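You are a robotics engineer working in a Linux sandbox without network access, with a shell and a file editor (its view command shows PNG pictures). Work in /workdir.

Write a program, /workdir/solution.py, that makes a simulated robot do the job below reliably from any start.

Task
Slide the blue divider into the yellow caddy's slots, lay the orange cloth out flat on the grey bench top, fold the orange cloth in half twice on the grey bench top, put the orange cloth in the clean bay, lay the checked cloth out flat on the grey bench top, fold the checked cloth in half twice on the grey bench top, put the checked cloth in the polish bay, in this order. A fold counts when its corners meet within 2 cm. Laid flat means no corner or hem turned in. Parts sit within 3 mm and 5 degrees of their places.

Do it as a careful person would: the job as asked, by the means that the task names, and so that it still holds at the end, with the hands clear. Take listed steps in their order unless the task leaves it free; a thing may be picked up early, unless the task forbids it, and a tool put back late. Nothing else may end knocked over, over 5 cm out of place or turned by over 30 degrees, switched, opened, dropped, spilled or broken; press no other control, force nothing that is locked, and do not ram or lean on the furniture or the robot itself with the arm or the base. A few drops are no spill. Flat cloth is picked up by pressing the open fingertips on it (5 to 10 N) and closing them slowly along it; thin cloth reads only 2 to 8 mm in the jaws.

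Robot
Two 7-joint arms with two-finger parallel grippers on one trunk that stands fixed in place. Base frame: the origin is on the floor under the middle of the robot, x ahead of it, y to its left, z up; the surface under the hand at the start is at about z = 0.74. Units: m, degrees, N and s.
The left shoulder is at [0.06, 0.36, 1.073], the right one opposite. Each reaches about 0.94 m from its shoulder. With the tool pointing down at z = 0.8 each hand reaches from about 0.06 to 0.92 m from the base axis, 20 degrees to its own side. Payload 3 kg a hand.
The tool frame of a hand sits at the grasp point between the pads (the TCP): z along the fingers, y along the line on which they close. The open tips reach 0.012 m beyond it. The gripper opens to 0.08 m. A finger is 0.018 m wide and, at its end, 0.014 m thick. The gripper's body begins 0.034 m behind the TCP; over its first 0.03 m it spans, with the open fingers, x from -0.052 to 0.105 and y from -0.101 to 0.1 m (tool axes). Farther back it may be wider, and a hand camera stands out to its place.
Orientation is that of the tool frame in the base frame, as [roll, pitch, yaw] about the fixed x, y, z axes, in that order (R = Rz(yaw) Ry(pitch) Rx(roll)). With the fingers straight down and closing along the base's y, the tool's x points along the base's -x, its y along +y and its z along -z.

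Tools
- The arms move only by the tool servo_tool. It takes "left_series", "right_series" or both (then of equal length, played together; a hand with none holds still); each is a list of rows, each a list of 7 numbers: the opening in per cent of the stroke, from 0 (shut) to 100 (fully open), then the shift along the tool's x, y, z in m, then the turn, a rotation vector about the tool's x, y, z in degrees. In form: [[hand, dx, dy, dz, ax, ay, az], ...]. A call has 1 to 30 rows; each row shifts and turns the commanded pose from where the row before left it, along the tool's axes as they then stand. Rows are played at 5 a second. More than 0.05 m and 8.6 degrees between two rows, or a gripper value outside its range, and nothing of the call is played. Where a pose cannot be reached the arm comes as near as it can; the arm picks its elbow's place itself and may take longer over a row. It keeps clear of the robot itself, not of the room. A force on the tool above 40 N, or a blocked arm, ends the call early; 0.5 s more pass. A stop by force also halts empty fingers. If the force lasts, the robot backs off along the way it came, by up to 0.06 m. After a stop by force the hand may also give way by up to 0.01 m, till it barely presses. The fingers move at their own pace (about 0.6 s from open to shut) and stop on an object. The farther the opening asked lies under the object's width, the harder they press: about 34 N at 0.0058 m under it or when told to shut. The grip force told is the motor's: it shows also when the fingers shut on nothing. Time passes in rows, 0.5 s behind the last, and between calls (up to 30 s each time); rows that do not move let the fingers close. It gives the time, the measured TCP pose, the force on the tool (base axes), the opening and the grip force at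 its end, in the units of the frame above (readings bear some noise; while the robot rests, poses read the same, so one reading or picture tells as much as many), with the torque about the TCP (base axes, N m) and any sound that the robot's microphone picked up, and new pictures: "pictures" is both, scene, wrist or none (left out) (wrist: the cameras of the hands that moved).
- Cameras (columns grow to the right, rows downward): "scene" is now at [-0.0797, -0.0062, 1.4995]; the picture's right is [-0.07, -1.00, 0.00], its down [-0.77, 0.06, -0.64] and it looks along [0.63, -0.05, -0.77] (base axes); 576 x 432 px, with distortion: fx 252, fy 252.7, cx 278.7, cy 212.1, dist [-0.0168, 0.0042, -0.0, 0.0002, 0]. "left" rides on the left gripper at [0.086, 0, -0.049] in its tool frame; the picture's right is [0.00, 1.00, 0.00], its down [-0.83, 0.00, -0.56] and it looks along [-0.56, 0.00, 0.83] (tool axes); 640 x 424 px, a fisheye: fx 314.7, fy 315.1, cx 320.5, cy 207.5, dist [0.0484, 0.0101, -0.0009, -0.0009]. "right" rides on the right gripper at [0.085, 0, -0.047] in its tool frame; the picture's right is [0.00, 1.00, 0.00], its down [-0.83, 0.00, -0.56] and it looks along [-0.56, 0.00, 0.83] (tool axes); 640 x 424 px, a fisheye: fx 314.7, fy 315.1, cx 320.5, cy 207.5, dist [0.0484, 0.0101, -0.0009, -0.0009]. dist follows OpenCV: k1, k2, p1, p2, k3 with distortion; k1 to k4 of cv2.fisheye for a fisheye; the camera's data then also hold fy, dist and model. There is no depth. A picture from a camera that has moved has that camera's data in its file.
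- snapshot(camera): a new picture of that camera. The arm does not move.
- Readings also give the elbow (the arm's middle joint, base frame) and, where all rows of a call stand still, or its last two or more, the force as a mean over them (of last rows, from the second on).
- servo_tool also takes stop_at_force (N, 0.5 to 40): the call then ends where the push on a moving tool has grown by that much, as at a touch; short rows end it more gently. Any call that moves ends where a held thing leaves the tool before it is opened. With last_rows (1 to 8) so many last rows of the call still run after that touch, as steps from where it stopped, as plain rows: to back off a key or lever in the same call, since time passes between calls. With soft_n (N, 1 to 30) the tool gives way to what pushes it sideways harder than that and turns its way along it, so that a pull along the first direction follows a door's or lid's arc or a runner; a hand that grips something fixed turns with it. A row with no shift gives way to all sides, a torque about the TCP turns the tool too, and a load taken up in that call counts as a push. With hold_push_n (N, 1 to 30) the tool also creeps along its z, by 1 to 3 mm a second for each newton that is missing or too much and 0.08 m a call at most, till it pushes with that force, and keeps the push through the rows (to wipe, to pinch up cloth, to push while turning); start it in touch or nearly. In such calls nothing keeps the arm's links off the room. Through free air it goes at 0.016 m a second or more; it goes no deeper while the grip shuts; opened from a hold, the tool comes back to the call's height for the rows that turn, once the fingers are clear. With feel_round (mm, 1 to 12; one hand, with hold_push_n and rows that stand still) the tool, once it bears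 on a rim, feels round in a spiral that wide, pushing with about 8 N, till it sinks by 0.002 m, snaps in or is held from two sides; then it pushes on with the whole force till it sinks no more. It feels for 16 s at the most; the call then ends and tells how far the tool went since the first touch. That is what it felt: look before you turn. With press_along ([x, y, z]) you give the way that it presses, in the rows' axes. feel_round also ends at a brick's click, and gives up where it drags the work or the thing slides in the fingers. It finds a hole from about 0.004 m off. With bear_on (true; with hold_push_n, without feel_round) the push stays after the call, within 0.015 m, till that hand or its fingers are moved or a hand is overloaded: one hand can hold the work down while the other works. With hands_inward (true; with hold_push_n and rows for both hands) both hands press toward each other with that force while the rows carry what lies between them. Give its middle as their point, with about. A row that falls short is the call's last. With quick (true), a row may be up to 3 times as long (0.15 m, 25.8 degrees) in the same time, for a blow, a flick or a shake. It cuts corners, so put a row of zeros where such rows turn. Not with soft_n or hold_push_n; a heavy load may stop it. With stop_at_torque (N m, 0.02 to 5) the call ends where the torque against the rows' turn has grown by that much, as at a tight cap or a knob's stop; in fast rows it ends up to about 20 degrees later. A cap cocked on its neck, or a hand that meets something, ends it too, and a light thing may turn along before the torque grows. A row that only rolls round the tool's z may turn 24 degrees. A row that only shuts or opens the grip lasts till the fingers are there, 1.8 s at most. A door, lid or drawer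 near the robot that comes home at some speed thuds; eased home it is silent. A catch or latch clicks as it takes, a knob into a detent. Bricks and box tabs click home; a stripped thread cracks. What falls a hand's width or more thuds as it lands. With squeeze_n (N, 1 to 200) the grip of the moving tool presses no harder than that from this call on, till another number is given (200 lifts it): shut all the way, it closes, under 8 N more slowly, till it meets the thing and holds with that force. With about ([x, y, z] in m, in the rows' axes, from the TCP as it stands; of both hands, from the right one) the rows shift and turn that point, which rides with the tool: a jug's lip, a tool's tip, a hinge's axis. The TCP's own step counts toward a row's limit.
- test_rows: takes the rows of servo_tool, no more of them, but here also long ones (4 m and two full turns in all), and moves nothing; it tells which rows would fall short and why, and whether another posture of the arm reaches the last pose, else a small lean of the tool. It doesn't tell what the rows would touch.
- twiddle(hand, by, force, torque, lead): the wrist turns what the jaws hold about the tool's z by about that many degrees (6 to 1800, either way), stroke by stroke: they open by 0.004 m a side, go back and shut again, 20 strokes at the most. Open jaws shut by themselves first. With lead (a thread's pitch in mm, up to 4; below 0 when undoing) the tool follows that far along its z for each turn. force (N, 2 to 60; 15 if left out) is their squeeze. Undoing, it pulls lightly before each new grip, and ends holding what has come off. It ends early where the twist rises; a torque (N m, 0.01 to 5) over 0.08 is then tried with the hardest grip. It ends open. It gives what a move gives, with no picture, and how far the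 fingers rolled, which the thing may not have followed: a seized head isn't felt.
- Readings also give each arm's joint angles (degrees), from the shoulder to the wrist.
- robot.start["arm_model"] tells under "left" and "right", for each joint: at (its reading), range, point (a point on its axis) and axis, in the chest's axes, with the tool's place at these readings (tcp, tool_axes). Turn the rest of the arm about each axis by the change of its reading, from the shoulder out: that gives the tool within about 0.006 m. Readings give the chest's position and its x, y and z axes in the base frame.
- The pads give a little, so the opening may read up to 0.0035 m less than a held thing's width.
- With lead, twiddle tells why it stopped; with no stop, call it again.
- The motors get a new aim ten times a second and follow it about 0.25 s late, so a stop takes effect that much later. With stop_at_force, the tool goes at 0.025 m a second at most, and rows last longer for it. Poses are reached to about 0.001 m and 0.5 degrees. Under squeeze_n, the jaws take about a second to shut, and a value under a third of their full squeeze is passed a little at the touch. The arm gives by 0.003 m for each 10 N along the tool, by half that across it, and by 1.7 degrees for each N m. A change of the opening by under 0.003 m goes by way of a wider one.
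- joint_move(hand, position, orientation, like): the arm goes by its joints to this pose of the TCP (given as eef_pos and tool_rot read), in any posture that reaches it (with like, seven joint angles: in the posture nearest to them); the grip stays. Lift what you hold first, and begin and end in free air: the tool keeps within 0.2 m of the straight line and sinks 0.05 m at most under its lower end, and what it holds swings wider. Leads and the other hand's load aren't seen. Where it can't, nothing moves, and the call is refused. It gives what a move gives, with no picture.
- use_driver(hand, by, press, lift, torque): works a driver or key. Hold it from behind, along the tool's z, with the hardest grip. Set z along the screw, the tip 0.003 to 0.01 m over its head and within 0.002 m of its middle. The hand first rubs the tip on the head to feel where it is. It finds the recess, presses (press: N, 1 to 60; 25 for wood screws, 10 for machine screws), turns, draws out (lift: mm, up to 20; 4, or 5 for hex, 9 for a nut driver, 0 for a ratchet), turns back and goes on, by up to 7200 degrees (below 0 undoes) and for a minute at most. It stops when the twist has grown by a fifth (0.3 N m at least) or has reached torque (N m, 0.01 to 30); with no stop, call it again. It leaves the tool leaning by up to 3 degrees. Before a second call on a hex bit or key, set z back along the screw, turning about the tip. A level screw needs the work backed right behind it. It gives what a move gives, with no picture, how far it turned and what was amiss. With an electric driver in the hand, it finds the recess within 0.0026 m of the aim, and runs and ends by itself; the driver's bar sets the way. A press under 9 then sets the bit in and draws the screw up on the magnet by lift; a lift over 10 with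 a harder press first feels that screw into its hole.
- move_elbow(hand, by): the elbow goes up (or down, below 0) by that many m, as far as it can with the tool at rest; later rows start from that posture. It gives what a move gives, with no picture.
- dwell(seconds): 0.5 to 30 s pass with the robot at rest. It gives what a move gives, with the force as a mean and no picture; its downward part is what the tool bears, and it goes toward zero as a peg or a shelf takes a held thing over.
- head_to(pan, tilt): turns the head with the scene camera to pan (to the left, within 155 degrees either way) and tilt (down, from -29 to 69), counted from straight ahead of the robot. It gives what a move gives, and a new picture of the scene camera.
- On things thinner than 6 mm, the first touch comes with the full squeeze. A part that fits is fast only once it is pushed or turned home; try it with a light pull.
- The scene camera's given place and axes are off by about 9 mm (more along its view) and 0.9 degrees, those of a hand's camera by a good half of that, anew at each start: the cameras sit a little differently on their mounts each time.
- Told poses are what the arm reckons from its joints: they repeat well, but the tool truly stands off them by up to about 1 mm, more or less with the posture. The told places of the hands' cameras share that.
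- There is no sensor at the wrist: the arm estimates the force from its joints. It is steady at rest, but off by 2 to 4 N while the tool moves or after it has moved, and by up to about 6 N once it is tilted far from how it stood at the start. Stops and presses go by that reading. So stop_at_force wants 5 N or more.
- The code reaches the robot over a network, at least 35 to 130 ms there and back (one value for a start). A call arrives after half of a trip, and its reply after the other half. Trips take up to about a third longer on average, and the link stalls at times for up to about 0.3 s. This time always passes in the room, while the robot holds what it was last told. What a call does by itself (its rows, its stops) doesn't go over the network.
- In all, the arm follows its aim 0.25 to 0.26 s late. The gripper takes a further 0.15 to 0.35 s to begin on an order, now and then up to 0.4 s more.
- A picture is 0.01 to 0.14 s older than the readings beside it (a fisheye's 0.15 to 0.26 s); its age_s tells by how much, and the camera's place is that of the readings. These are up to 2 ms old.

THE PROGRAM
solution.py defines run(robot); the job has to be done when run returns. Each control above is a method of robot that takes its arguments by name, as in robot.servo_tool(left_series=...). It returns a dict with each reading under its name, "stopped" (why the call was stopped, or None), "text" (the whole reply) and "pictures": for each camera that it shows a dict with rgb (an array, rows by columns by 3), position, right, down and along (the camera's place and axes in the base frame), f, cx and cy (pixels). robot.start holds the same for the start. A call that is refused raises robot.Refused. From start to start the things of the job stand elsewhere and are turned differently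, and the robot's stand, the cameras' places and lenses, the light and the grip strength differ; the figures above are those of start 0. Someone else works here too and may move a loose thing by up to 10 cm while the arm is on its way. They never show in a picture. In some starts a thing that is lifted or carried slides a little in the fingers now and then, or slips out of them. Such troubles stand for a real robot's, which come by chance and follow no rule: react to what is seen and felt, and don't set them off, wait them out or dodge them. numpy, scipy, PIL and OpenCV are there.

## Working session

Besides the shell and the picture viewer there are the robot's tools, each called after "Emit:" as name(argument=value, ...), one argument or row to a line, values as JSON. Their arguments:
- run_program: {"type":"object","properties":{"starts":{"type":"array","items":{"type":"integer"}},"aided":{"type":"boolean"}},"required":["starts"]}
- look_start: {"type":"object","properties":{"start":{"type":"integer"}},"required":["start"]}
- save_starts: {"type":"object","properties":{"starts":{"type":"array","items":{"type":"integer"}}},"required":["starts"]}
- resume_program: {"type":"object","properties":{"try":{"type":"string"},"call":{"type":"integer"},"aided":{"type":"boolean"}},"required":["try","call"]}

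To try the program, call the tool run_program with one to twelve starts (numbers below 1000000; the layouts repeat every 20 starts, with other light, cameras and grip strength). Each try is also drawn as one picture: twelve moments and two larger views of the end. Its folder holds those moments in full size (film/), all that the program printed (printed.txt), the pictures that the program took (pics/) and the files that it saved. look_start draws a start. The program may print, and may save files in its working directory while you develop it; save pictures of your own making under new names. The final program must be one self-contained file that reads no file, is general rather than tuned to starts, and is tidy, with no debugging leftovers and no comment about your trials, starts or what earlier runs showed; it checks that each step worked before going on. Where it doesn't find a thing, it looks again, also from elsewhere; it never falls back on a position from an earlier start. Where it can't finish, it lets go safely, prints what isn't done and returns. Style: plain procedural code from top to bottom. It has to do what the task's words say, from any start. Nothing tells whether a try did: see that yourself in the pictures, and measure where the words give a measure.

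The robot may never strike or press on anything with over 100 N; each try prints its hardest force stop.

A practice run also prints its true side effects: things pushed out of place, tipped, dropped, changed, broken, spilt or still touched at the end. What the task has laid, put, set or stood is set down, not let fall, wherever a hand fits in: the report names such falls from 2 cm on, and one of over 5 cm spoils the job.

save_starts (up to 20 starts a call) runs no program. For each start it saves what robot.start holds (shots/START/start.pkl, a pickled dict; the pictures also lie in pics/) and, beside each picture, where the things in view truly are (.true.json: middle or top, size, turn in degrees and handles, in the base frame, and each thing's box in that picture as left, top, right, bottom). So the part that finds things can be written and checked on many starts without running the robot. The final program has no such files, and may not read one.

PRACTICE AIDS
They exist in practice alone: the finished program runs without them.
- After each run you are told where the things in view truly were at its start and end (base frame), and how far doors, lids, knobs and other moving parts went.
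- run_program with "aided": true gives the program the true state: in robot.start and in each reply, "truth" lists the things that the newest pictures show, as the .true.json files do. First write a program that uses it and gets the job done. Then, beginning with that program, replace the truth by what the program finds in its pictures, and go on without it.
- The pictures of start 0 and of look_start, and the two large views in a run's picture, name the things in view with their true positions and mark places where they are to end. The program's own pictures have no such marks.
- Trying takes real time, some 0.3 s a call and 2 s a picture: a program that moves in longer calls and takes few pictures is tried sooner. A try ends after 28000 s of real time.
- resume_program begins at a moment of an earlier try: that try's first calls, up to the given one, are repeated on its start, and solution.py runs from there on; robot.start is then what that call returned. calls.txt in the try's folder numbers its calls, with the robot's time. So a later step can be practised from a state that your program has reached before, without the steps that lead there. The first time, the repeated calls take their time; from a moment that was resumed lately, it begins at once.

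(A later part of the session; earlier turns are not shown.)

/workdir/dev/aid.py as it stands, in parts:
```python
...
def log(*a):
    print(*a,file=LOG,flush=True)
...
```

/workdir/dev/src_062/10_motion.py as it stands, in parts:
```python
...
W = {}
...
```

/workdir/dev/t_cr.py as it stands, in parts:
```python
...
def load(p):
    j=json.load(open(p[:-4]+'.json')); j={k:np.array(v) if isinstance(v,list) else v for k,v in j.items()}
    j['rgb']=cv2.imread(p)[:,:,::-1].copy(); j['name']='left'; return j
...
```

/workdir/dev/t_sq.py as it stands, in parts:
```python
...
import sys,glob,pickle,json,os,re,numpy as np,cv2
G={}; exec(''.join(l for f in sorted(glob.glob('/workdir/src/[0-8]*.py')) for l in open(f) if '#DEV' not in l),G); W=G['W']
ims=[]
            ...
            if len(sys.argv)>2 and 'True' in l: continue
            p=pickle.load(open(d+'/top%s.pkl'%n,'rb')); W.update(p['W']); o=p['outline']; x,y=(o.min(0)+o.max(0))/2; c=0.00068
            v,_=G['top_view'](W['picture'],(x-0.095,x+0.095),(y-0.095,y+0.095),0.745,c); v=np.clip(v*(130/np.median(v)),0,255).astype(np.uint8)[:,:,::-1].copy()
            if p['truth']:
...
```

View /workdir/view/m.png

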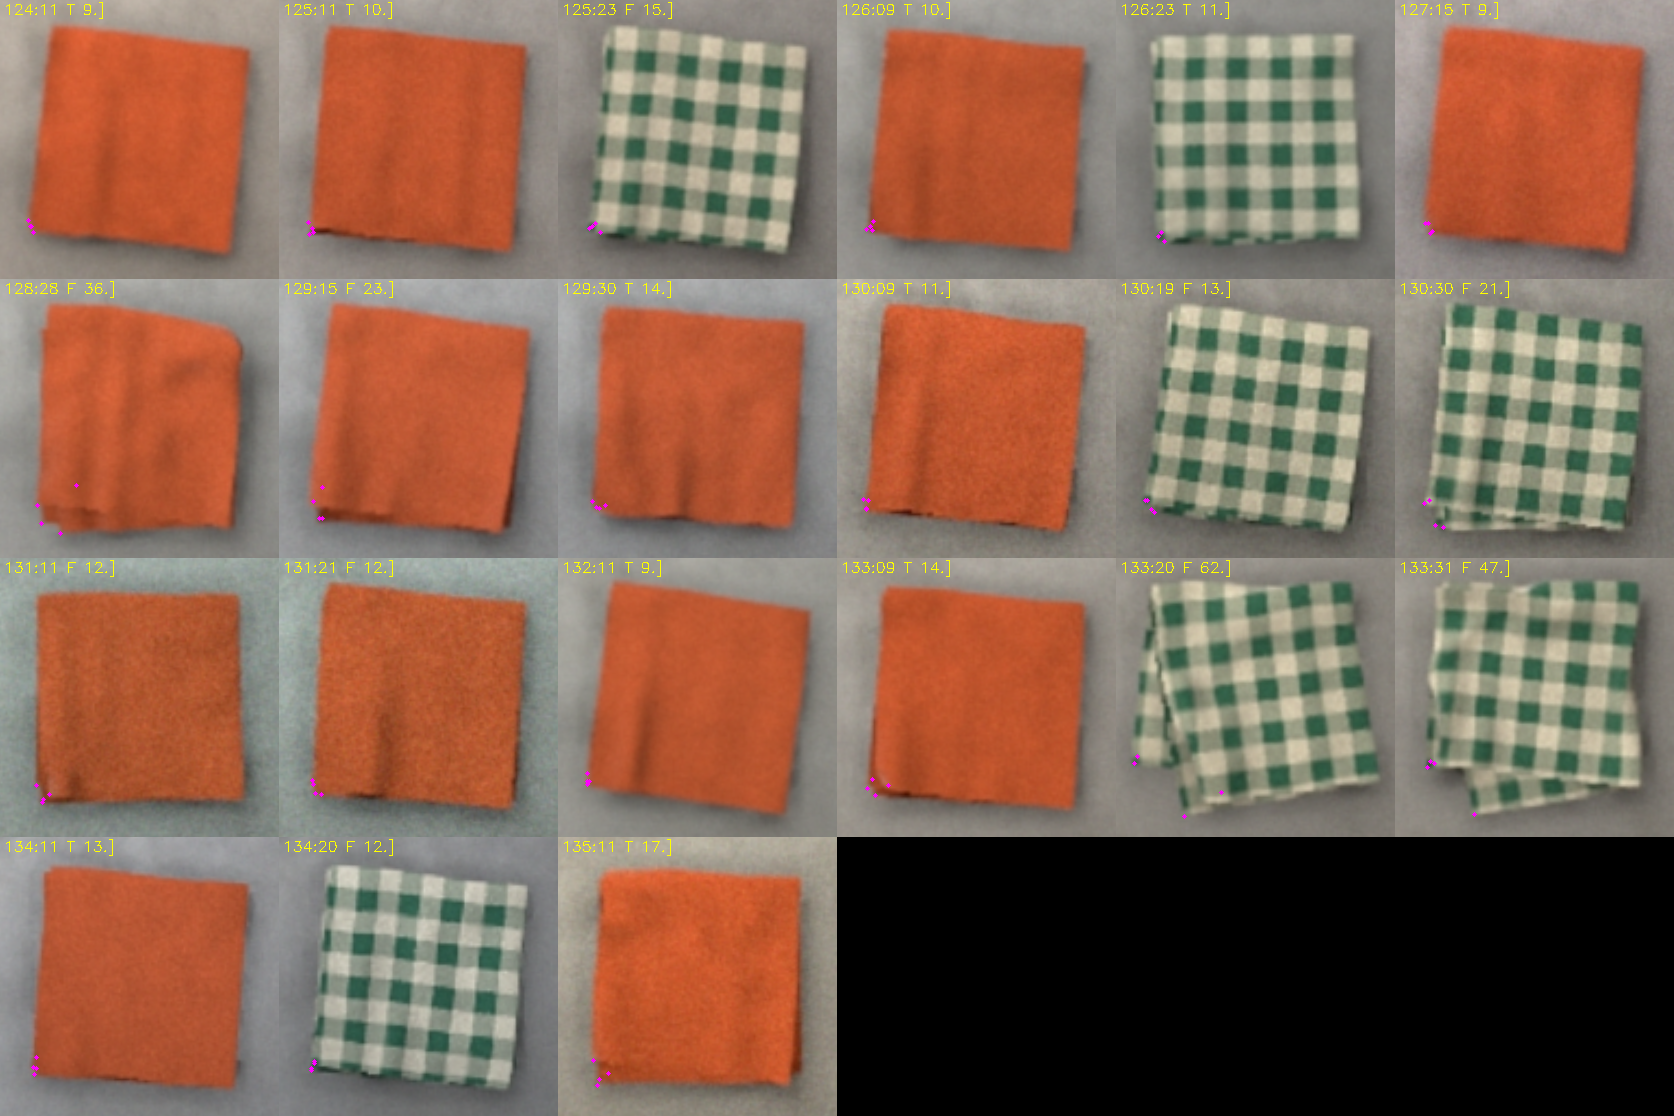

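```bash
cd /workdir; cat > dev/t_pr.py <<'E'
# table of P rounds: which true corners were picked and what came of it
import sys,re,glob,json,os,pickle,numpy as np,cv2
rows=[]
for run in sys.argv[1].split(','):
  for f in sorted(glob.glob('/workdir/runs/%s_start*/log.txt'%run)):
    L=open(f).read().split('\n'); d=os.path.dirname(f); cur=None; prev='-'; 
    for l in L:
        t=l.strip()
        if t.startswith('look'): n=t[4:6]
        if t.startswith('seen'): c=np.array(json.loads(re.search(r'(\[\[.*?\]\])',t).group(1)))/1000
        if t.startswith('state'):
            sh=float(t.split()[3])
            if cur: cur['after']=sh; rows.append(cur)
            prev=cur['kind'] if cur else '-'; cur=dict(d=d,n=n,name=t.split()[1],share=sh,c=c,kind='?',prev=prev,w=[],stop=False)
        if cur is None: continue
        if t.startswith('pair score'):
            p=[np.array(x.split(),float) for x in re.findall(r'\[([^\]]*)\]',t)]; cur.update(kind='P',picks=p[:2],score=float(t.split()[2]),fingers='True' in t)
        if t.startswith('draw '): cur.update(kind='D',picks=[np.array(re.findall(r'\[([^\]]*)\]',t)[0].split(),float)])
        if t.startswith('hem '): cur['kind']='H'+t[4]
        if t.startswith('slide'): cur['kind']='S'
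        if t.startswith('turn'): cur['kind']='T'
        if t.startswith('taut'): cur['taut']=float(t.split()[1])
        if t.startswith('pinch'): cur['w']=[float(x) for x in re.findall(r' w([\d.]+)',t)]
        if t.startswith(('FOLD_FIRST','ORANGE')): cur=None
pickle.dump(rows,open('/workdir/dev/rounds.pkl','wb'))
import collections
T=collections.defaultdict(list)
for r in rows:
    if r['kind']!='P': continue
    D=np.linalg.norm(r['c'][None,:,:2]-np.array(r['picks'])[:,None],axis=2); k=D.argmin(1); ok=D.min(1)<0.025
    r['cls']=('adjacent' if (k[0]-k[1])%2 else 'diagonal') if ok.all() else 'one' if ok.any() else 'none'
    T[('<.33' if r['share']<.33 else '<.5' if r['share']<.5 else '<.75' if r['share']<.75 else 'big',r['cls'])].append(r['after'])
pickle.dump(rows,open('/workdir/dev/rounds.pkl','wb'))
for k in sorted(T): print(k,len(T[k]),'mean %.2f'%np.mean(T[k]),'>.72: %.2f'%np.mean(np.array(T[k])>.72),np.round(100*np.sort(T[k])).astype(int).tolist())
print('D ->',np.round(100*np.sort([r['after'] for r in rows if r['kind']=='D' and r['name']=='checked'])).astype(int).tolist())
E
python3 dev/t_pr.py 045,062
```

```text
('<.33', 'adjacent') 11 mean 0.70 >.72: 0.64 [28, 29, 61, 69, 75, 78, 78, 82, 83, 90, 92]
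('<.33', 'diagonal') 6 mean 0.38 >.72: 0.00 [29, 35, 36, 36, 43, 50]
('<.33', 'none') 8 mean 0.30 >.72: 0.00 [19, 24, 27, 31, 32, 33, 33, 38]
('<.33', 'one') 51 mean 0.47 >.72: 0.16 [15, 16, 18, 20, 20, 23, 23, 25, 28, 28, 29, 29, 29, 29, 33, 33, 37, 38, 38, 39, 40, 41, 41, 42, 43, 43, 44, 47, 47, 48, 48, 51, 51, 52, 52, 52, 53, 57, 59, 62, 69, 69, 72, 75, 76, 78, 80, 81, 89, 91, 92]
('<.5', 'adjacent') 16 mean 0.70 >.72: 0.44 [36, 40, 45, 46, 52, 55, 69, 71, 72, 76, 87, 89, 94, 94, 94, 95]
('<.5', 'diagonal') 2 mean 0.35 >.72: 0.00 [34, 36]
('<.5', 'none') 5 mean 0.55 >.72: 0.00 [43, 47, 53, 61, 71]
('<.5', 'one') 27 mean 0.48 >.72: 0.07 [17, 21, 28, 31, 31, 32, 34, 35, 37, 41, 43, 45, 45, 45, 48, 53, 54, 56, 57, 58, 61, 61, 64, 67, 68, 74, 82]
('<.75', 'adjacent') 23 mean 0.84 >.72: 0.91 [48, 70, 75, 77, 77, 81, 82, 82, 82, 83, 85, 85, 85, 88, 88, 88, 93, 93, 93, 94, 95, 95, 97]
('<.75', 'none') 1 mean 0.64 >.72: 0.00 [64]
('<.75', 'one') 31 mean 0.67 >.72: 0.29 [16, 50, 51, 54, 59, 60, 60, 62, 63, 63, 64, 65, 67, 67, 68, 69, 69, 69, 71, 71, 71, 72, 73, 74, 76, 77, 77, 81, 82, 82, 86]
('big', 'adjacent') 2 mean 0.91 >.72: 1.00 [89, 92]
D -> [17, 19, 19, 20, 21, 21, 21, 21, 23, 23, 25, 26, 26, 27, 29, 29, 29, 29, 29, 33, 33, 33, 36, 39, 48]
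```

```bash
cd /workdir; cat > dev/t_pv.py <<'E'
import sys,glob,pickle,numpy as np,cv2
G={}; exec(''.join(l for f in sorted(glob.glob('/workdir/src/[0-8]*.py')) for l in open(f) if '#DEV' not in l),G); W=G['W']
rows=[r for r in pickle.load(open('/workdir/dev/rounds.pkl','rb')) if r['kind']=='P' and r['cls']!='adjacent' and r['name']==sys.argv[1] and sys.argv[2] in r['d']]
print(len(rows)); ims=[]
for r in rows[int(sys.argv[3]):][:20]:
    p=pickle.load(open(r['d']+'/top%s.pkl'%r['n'],'rb')); W.update(p['W']); o=p['outline']; x,y=(o.min(0)+o.max(0))/2; c=0.00108; h=0.18
    v,_=G['top_view'](W['picture'],(x-h,x+h),(y-h,y+h),0.746,c); v=np.clip(v*(130/np.median(v)),0,255).astype(np.uint8)[:,:,::-1].copy()
    px=lambda q:(int((q[1]-y+h)/c),int((q[0]-x+h)/c))
    for q in r['picks']: cv2.drawMarker(v,px(q),(255,0,0),cv2.MARKER_CROSS,9,1)
    for k,q in enumerate(r['c']): cv2.circle(v,px(q),5,(255,0,255) if k%2 else (0,255,255),1)
    v=v[::-1,::-1].copy(); cv2.putText(v,'%s:%s %s %.2f>%.2f'%(r['d'][-3:],r['n'],r['prev'],r['share'],r['after']),(3,14),0,0.5,(0,0,0),1); ims.append(v[:333,:333])
while len(ims)%5: ims.append(ims[0]*0)
cv2.imwrite('/workdir/view/m.png',np.vstack([np.hstack(ims[i:i+5]) for i in range(0,len(ims),5)]))
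E
python3 dev/t_pv.py checked 062 0
```

```text
54
```

View /workdir/view/m.png

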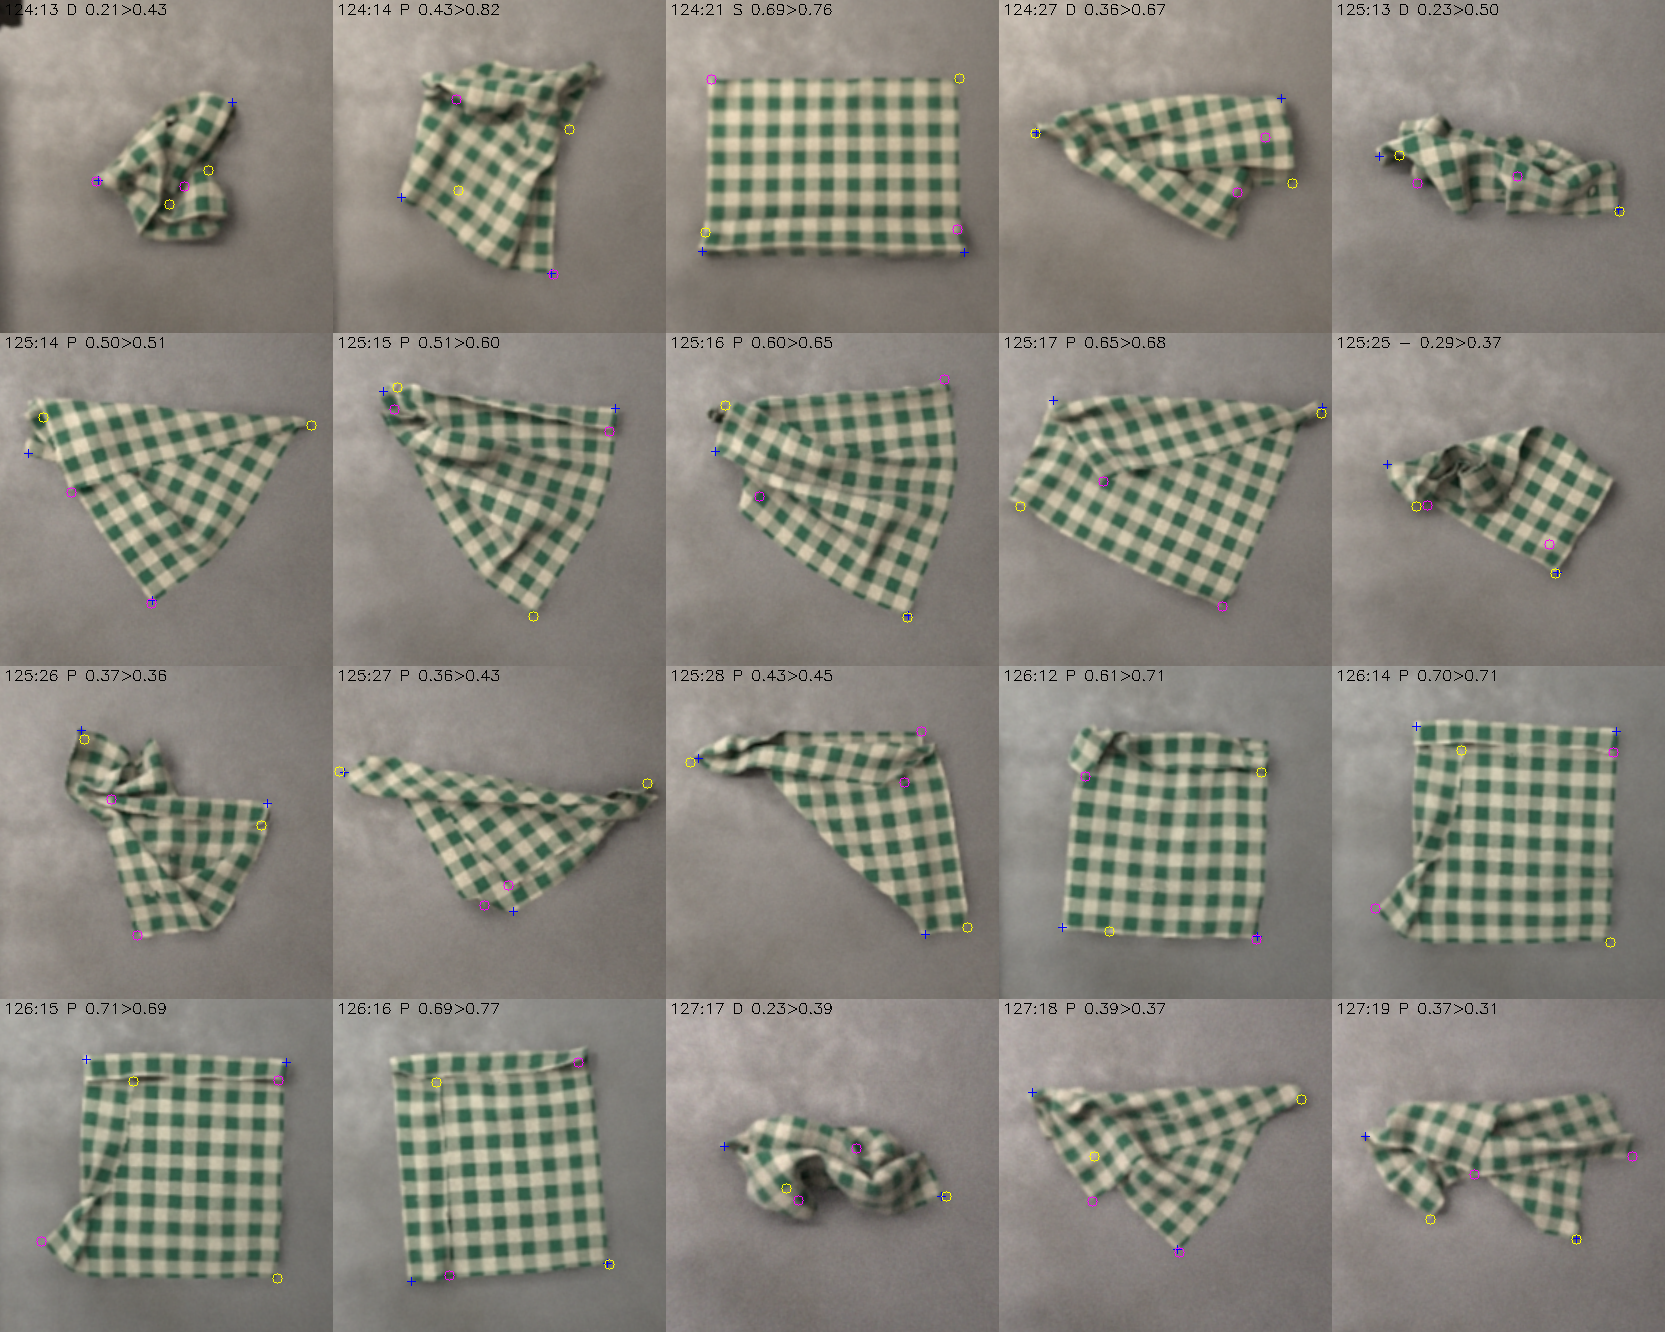

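```bash
cd /workdir; cat > dev/t_av.py <<'E'
import sys,glob,pickle,numpy as np,cv2,collections
G={}; exec(''.join(l for f in sorted(glob.glob('/workdir/src/[0-8]*.py')) for l in open(f) if '#DEV' not in l),G); W=G['W']
rows=[r for r in pickle.load(open('/workdir/dev/rounds.pkl','rb')) if r['kind'] in 'PD' and r['share']<0.75]
C=collections.Counter(); H=[]
for r in rows:
    p=pickle.load(open(r['d']+'/top%s.pkl'%r['n'],'rb')); W.update(p['W']); o=p['outline']
    tips=np.array([t for t,_ in G['tips_of'](o,None)]); D=np.linalg.norm(r['c'][:,None,:2]-tips[None],axis=2); vis=D.min(1)<0.02; k=D.argmin(1)
    prs=[(tips[k[i]],tips[k[(i+1)%4]]) for i in range(4) if vis[i] and vis[(i+1)%4] and np.linalg.norm(tips[k[i]]-tips[k[(i+1)%4]])>0.1]
    feas=any(G['tip_holds'](o,a,b,False) for a,b in prs)
    g='first' if r['n']=='03' else 'D' if r['prev']=='D' else 'P' if r['prev']=='P' else 'other'
    key=(g,'<.4' if r['share']<.4 else '>.4')
    C[key+('n',)]+=1; C[key+('any',)]+=bool(prs); C[key+('feas',)]+=feas; C[key+('got',)]+=r.get('cls')=='adjacent'; C[key+('vis',)]+=vis.sum()
    if prs and not feas: H.append(sorted(int(G['wrap'](G['bearing'](b-a),-10,180)) for a,b in prs))
for key in sorted({k[:2] for k in C}): print(key,{x:int(C[key+(x,)]) for x in ('n','any','feas','got')},'visible %.1f'%(C[key+('vis',)]/C[key+('n',)]))
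print(H)
E
python3 dev/t_av.py; python3 dev/t_pv.py orange 062 0
```

```text
('D', '<.4') {'n': 26, 'any': 6, 'feas': 5, 'got': 5} visible 1.7
('D', '>.4') {'n': 3, 'any': 0, 'feas': 0, 'got': 0} visible 1.7
('P', '<.4') {'n': 46, 'any': 30, 'feas': 25, 'got': 7} visible 2.5
('P', '>.4') {'n': 78, 'any': 66, 'feas': 38, 'got': 32} visible 2.5
('first', '<.4') {'n': 24, 'any': 23, 'feas': 22, 'got': 3} visible 3.0
('other', '<.4') {'n': 27, 'any': 4, 'feas': 2, 'got': 0} visible 1.8
('other', '>.4') {'n': 8, 'any': 7, 'feas': 4, 'got': 3} visible 2.6
[[-40], [-45], [9], [4], [-34, 40], [-49], [-25], [-54], [-56], [-87, 0], [-95], [-26, 64], [15], [77], [-97], [-97], [5], [-24, 75], [-37], [-7, 75], [9], [0], [-39], [28], [-69], [-37, 63], [71], [5], [-60, 21], [-49], [-1], [-32], [-27], [-38, -30], [-16], [-85], [-93, 0], [-80], [-37, 53], [-80, 16]]
33
```

View /workdir/view/m.png

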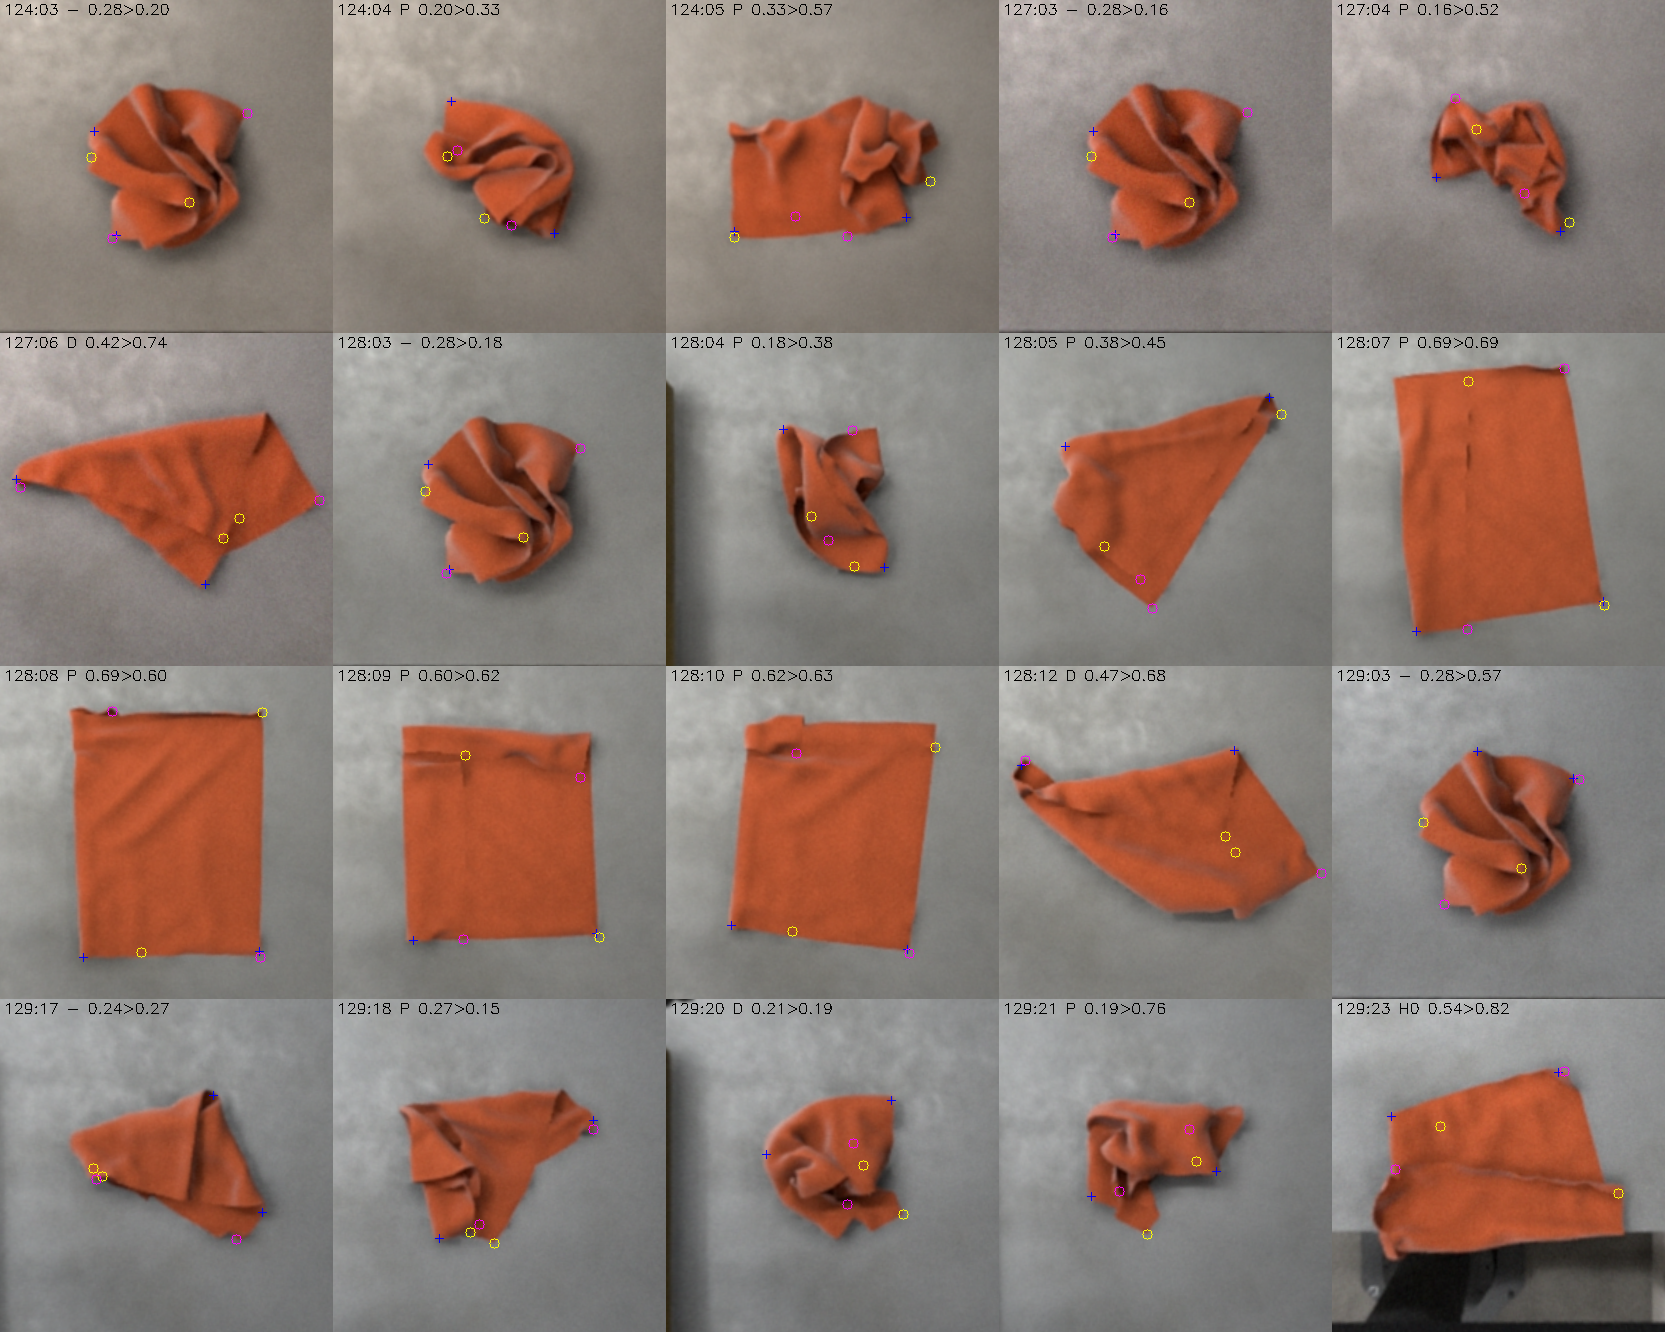

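```bash
cd /workdir; wc -l src/*.py; cat src/60_flat.py
```

```text
  185 src/10_motion.py
  322 src/20_vision.py
  145 src/30_divider.py
  133 src/40_cloth.py
  143 src/50_handling.py
  226 src/60_flat.py
  217 src/70_fold.py
   28 src/90_run.py
 1399 total
# ---------------------------------------------------------------- laying a cloth flat

def stretch(holds, opening, most):
    """Pinches the cloth with both hands, lifts it and draws it taut, at most this wide. Gives the gap between the hands."""
    if not pinch(holds, opening):
        return None
    if hoist(poses(HANDS), 0.08) and carry(gap_of(holds), [(0.58, lane(), 0.27)], step=0.035):
        end = max(lane() - max(gap_of(holds), most), W["wall"] + 0.13)
        move({"right": above([0.58, end], 0.27, 90)}, step=0.004, stop_at_force=6)
        say("taut %.3f" % (lane() - pose("right")[1]))  #DEV
        if held(HANDS):
            return lane() - pose("right")[1] - 0.004
    set_down(HANDS)
    return None


def lay_away(name, gap):
    """Lays the held cloth down away from the robot. Gives the direction in which it trails."""
    W["seen"][name] = np.array([0.58, lane() - gap / 2])
    return np.array([-1.0, 0.0]) if draw_in(gap, 0.25, [(0.63, lane(), 0.03), (0.69, lane(), 0.01)]) else None


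def lay_toward(name, gap, flap):
    """Lays the cloth down toward the robot, and lets the flap beyond the fingers fall open over the bench's edge."""
    edge, y = W["front"] + flap - 0.021, lane()
    course = [(0.80, y, 0.27, -35), (0.79, y, 0.25, -35), (0.63, y, 0.20, -15), (edge + 0.09, y, 0.06, 25), (edge, y, 0.04, 45)]
    W["seen"][name] = np.array([edge + 0.1, y - gap / 2])
    if carry(gap, course[:2], rest=1) and carry(gap, course[2:], step=0.03):
        say("at edge")  #DEV
        let_go(HANDS, 0.035, (0.06, 0, 0.08))
        carry(gap, [(edge + 0.22, y, 0.14, 0)])
    else:
        set_down(HANDS)


def lay_afresh(name, a, b, depth, hidden=0.0):
    """Takes the cloth this far inside its edge from a to b and lays it down again. False if that is out of reach.

    So much of the hem may be hidden, turned in at that edge.
    """
    along = unit(b - a)
    inward = depth * toward(bearing(along) - 90)
    holds = pair_holds(a + 0.018 * along + inward, b - 0.018 * along + inward)
    gap = stretch(holds, 0.046, CLOTH - 0.03) if holds else None
    if gap:
        lay_toward(name, gap, depth + hidden)
    return holds is not None


def draw_out(name, outline, tips):
    """Lets the cloth hang from one of its tips and draws it out on the bench. Gives the direction in which it trails."""
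    centre = centre_of(outline)
    for tip in [*tips, centre, *W["chance"].permutation(outline)[:20]]:
        across = bearing(centre - tip)
        for heading in sorted((wrap(across + turn, 55) for turn in (0, 180, 90, -90)), key=lambda h: abs(h - 60)):
            spot = spot_near(outline, tip, heading, True)
            if free_at("right", spot, heading):
                log("draw", np.round(spot, 3), round(heading))  #DEV
                start, end = W["wall"] + 0.16, lane() - 0.01
                course = [above([0.52 + 0.07 * t, start + t * (end - start)], height, 90) for t, height in ((0, 0.33), (0.4, 0.25), (0.8, 0.12), (1, 0.012))]
                if not pinch({"right": (spot, heading, 0.0)}, PINCH + 0.01):
                    return None
                fine = hoist(poses(["right"]), 0.22) and move({"right": course[0]}, rest=1) and move({"right": course[1:]}, step=0.035)
                (let_go if fine else set_down)(["right"])
                W["seen"][name] = pose("right")[:2] - [0.03, 0.13]
                return np.array([0.0, -1.0])
    fetch(name)
    return None


def bring_out():
    """Carries what the left hand holds to the free bench and sets it down. Gives the place."""
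    goal = np.array([0.56, lane() - 0.10])
    move({"left": [above(pose("left")[:2], 0.30, pose("left")[3]), above(goal, 0.30, -90), above(goal, 0.03, -90)]}, step=0.03)
    let_go(["left"])
    return goal


def fetch(name):
    """Brings a cloth that lies in or beside the caddy back onto the free bench, with the left hand."""
    for along, across in ((0, 0), (0, 0.25), (0.1, -0.2)):
        outline, _ = cloth_in(view_from("left", lens_at(*in_caddy(along, across), 1.15, -90)), name, 0.01)
        if outline is not None:
            break
    else:
        return
    spot = by_caddy(centre_of(outline) + W["chance"].normal(0, 0.012, 2))
    if (np.abs(spot) < CADDY[:2] / 2).all():
        spot = np.copysign(np.clip(np.abs(spot), [0.07, 0], [0.15, 0.045]), spot)
    elif (np.abs(spot) < CADDY[:2] / 2 + 0.05).all():
        side = np.argmax(np.abs(spot) - CADDY[:2] / 2)
        spot[side] = np.copysign(CADDY[side] / 2 + 0.05, spot[side])
    heading, spot = W["caddy"][2] - 180 * (spot[0] > 0), in_caddy(*spot)
    free = [h for h in (-90, 0, -180, 60) if free_at("left", spot, h)]
    log("fetch", np.round(spot, 3), free)  #DEV
    if pinch({"left": (spot, free[0] if free else heading, 0.0)}, 0.055, level=0.0 if free else FLOOR - BENCH):
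        W["seen"][name] = bring_out()


def shed(hand, other):
    """Frees a cloth that may be caught on this hand's open fingers: the other hand pins what trails from it."""
    log("shed", hand)  #DEV
    low = abreast(0.11, 0.58, lane(), 0.0)
    start = np.array([*low[other][:2], *raised(low[hand], 0.3)[2:]])
    if travel({other: resting(other), hand: [start, raised(low[hand], 0.05)]}, height=0.3):
        W["opening"][other] = 0.02
        if travel({other: raised(low[other], 0.03)}, height=0.05):
            move({other: raised(low[other], -PRESS)}, step=0.008, rest=1)
            say("pinned")  #DEV
            move({hand: raised(low[hand], 0.22)}, step=0.02)
            say("pulled")  #DEV
        let_go([other])


def clear_away(name):
    """Moves this cloth to the far right, out of the space in which the other one is folded."""
    goal = np.array([0.77, W["wall"] + 0.10])
    for _ in range(3):
        outline = look_at(name)
        if outline is None or not ((outline[:, 0] < 0.78) & (outline[:, 1] > W["wall"] + 0.25)).any():
            return
        spot = np.clip(centre_of(outline), [0, W["wall"] + 0.125], [0.81, W["caddy"][1] - 0.21])
        if pinch({"right": (spot, 0.0, 0.0)}, 0.06):
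            move({"right": [above(spot, 0.19, 0), above(goal, 0.19, -80), above(goal, 0.035, -80)]})
            let_go(["right"])
            W["seen"][name] = goal


def best_holds(outline, trail, doubt):
    """Holds at the two tips that are most likely the ends of one hem; with doubt, chance has a part in the choice."""
    tips, pairs, fingers = tips_of(outline, trail), [], W["chance"].random() < 0.5
    for i, (a, likely_a) in enumerate(tips):
        for b, likely_b in tips[:i]:
            apart, beside = np.linalg.norm(a - b), (outline - a) @ toward(bearing(b - a) + 90)
            score = likely_a + likely_b + 5 * min(apart, CLOTH) - 15 * max(0, apart - CLOTH - 0.015) - 12 * min(beside.max(), -beside.min())
            pairs.append((score + doubt * W["chance"].normal(), a, b))
    for score, a, b in sorted(pairs, key=lambda pair: -pair[0])[:12]:
        holds = tip_holds(outline, a, b, fingers) if score > 0.4 else None
        if holds:
            log("pair score %.2f" % score, "fingers", fingers, np.round(a, 3), np.round(b, 3), "off true", off_true([a, b]))  #DEV
            return holds
    return None


def smooth(name, outline, tips, doubt):
    """Lays the nearly open cloth down afresh by its best hem, or first turns that hem within reach. False if no hem will do.

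    A wide flap opens as it trails from the near hem; a narrow one only where the cloth is held, so then the far hem is taken.
    """
    lack, narrow = CLOTH - sides_of(tips), area_of(outline) > 0.9 * CLOTH ** 2
    cost = (lack - 0.008).clip(0) + ([0, 0.012, 0.014, 0.012] if narrow else [0.003, 0.009, 0, 0.009]) + doubt * W["chance"].normal(0, 0.02, 4)
    log("hems", np.round(lack * 1000), np.round(cost * 1000))  #DEV
    for k in [k for k in np.argsort(cost) if abs(lack[k]) < 0.045]:
        a, b = tips[k], tips[(k + 1) % 4]
        log("try hem", k, "off true", off_true([a, b]))  #DEV
        if lay_afresh(name, a, b, 0.033, 0.0 if k else np.clip(lack[1::2].mean(), 0, 0.04)):
            log("hem", k)  #DEV
            return True
        centre, goal = centre_of(outline), np.array([0.58, lane() - 0.12])
        holds = pair_holds(centre + 0.105 * toward(-64), centre - 0.105 * toward(-64))
        if holds:
            log("turn", k)  #DEV
            slide(holds, goal - centre, -np.clip(wrap(bearing(b - a) + 95, 80, 180), 0, 85))
            W["seen"][name] = goal
            return True
    return False


def lies_flat(outline, leeway):
    """The cloth's corners, if it lies as a whole square with no corner or hem turned in."""
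    corners, blunt, stray = measure(outline, np.full(2, CLOTH))
    log("   flat? blunt %.1f stray %.1f" % (1000 * blunt, 1000 * stray), np.round(1000 * sides_of(corners)), "true", off_true(corners))  #DEV
    whole = area_of(outline) > 0.95 * CLOTH ** 2 and np.abs(sides_of(corners) - CLOTH).max() < 0.008 + leeway
    return corners if whole and max(blunt, stray) < 0.0075 + leeway else None


def draw_back(name, outline, tips):
    """Slides an open cloth that hangs over the front edge back onto the bench. False if it does not lie so."""
    shift = np.array([max(W["front"] + 0.05, 0.415) + CLOTH - tips[:2, 0].mean(), 0])
    spread = area_of(outline) > 0.48 * CLOTH ** 2 and tips[0, 1] - tips[1, 1] > 0.2 and shift[0] > 0.04
    holds = tip_holds(outline, tips[0], tips[1], False) if spread and outline[:, 0].min() < W["front"] + 0.005 else None
    if holds:
        log("slide")  #DEV
        if np.linalg.norm(holds["right"][0] - SHOULDER["right"]) < 0.43:
            # So near its shoulder, an upright hand has a straight wrist and presses unsteadily.
            holds["right"] = (holds["right"][0], 0.0, -15.0)
        slide(holds, shift)
        W["seen"][name] = W["seen"][name] + shift
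    return holds is not None


def lay_flat(name, trail):
    """Spreads the cloth until it lies flat where both hands can fold it. Gives its corners."""
    best, stalled, astray = 0.0, 0, 0
    while W["now"]["clock"] < PATIENCE and astray < 9:
        outline = look_at(name)
        if outline is None or centre_of(outline)[1] > W["caddy"][1] - 0.13:
            astray += 1
            if astray % 3 == 2:
                shed("right", "left")
                shed("left", "right")
            else:
                fetch(name)
            continue
        share, tips = area_of(outline) / CLOTH ** 2, own_corners(outline, rectangle_around(outline, np.full(2, CLOTH)))
        log("state", name, "share %.2f" % share, "stalled", stalled, "open", (truth(name + " cloth") or {}).get("lies_open"))  #DEV
        if draw_back(name, outline, tips):
            continue
        corners = lies_flat(outline, 0.0005 * min(stalled, 4)) if share > 0.9 else None
        if corners is not None and crease_holds(corners):
            return corners
        stalled = 0 if share > best + 0.03 else stalled + 1
        best = max(best, share)
        if share > 0.72 and stalled % 5 < 4 and smooth(name, outline, tips, 0.12 * min(stalled, 4)):
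            trail = None
            continue
        holds = best_holds(outline, trail, 0.2 * min(stalled, 4)) if stalled < 4 or share > 0.72 else None
        if holds:
            gap = stretch(holds, PINCH, 0.35)
            trail = lay_away(name, gap) if gap else None
        else:
            tips = sorted(tips_of(outline, trail), key=lambda tip: -tip[1] + 0.3 * W["chance"].normal())
            trail, best, stalled = draw_out(name, outline, [tip for tip, _ in tips]), 0.0, 0
    return None
```

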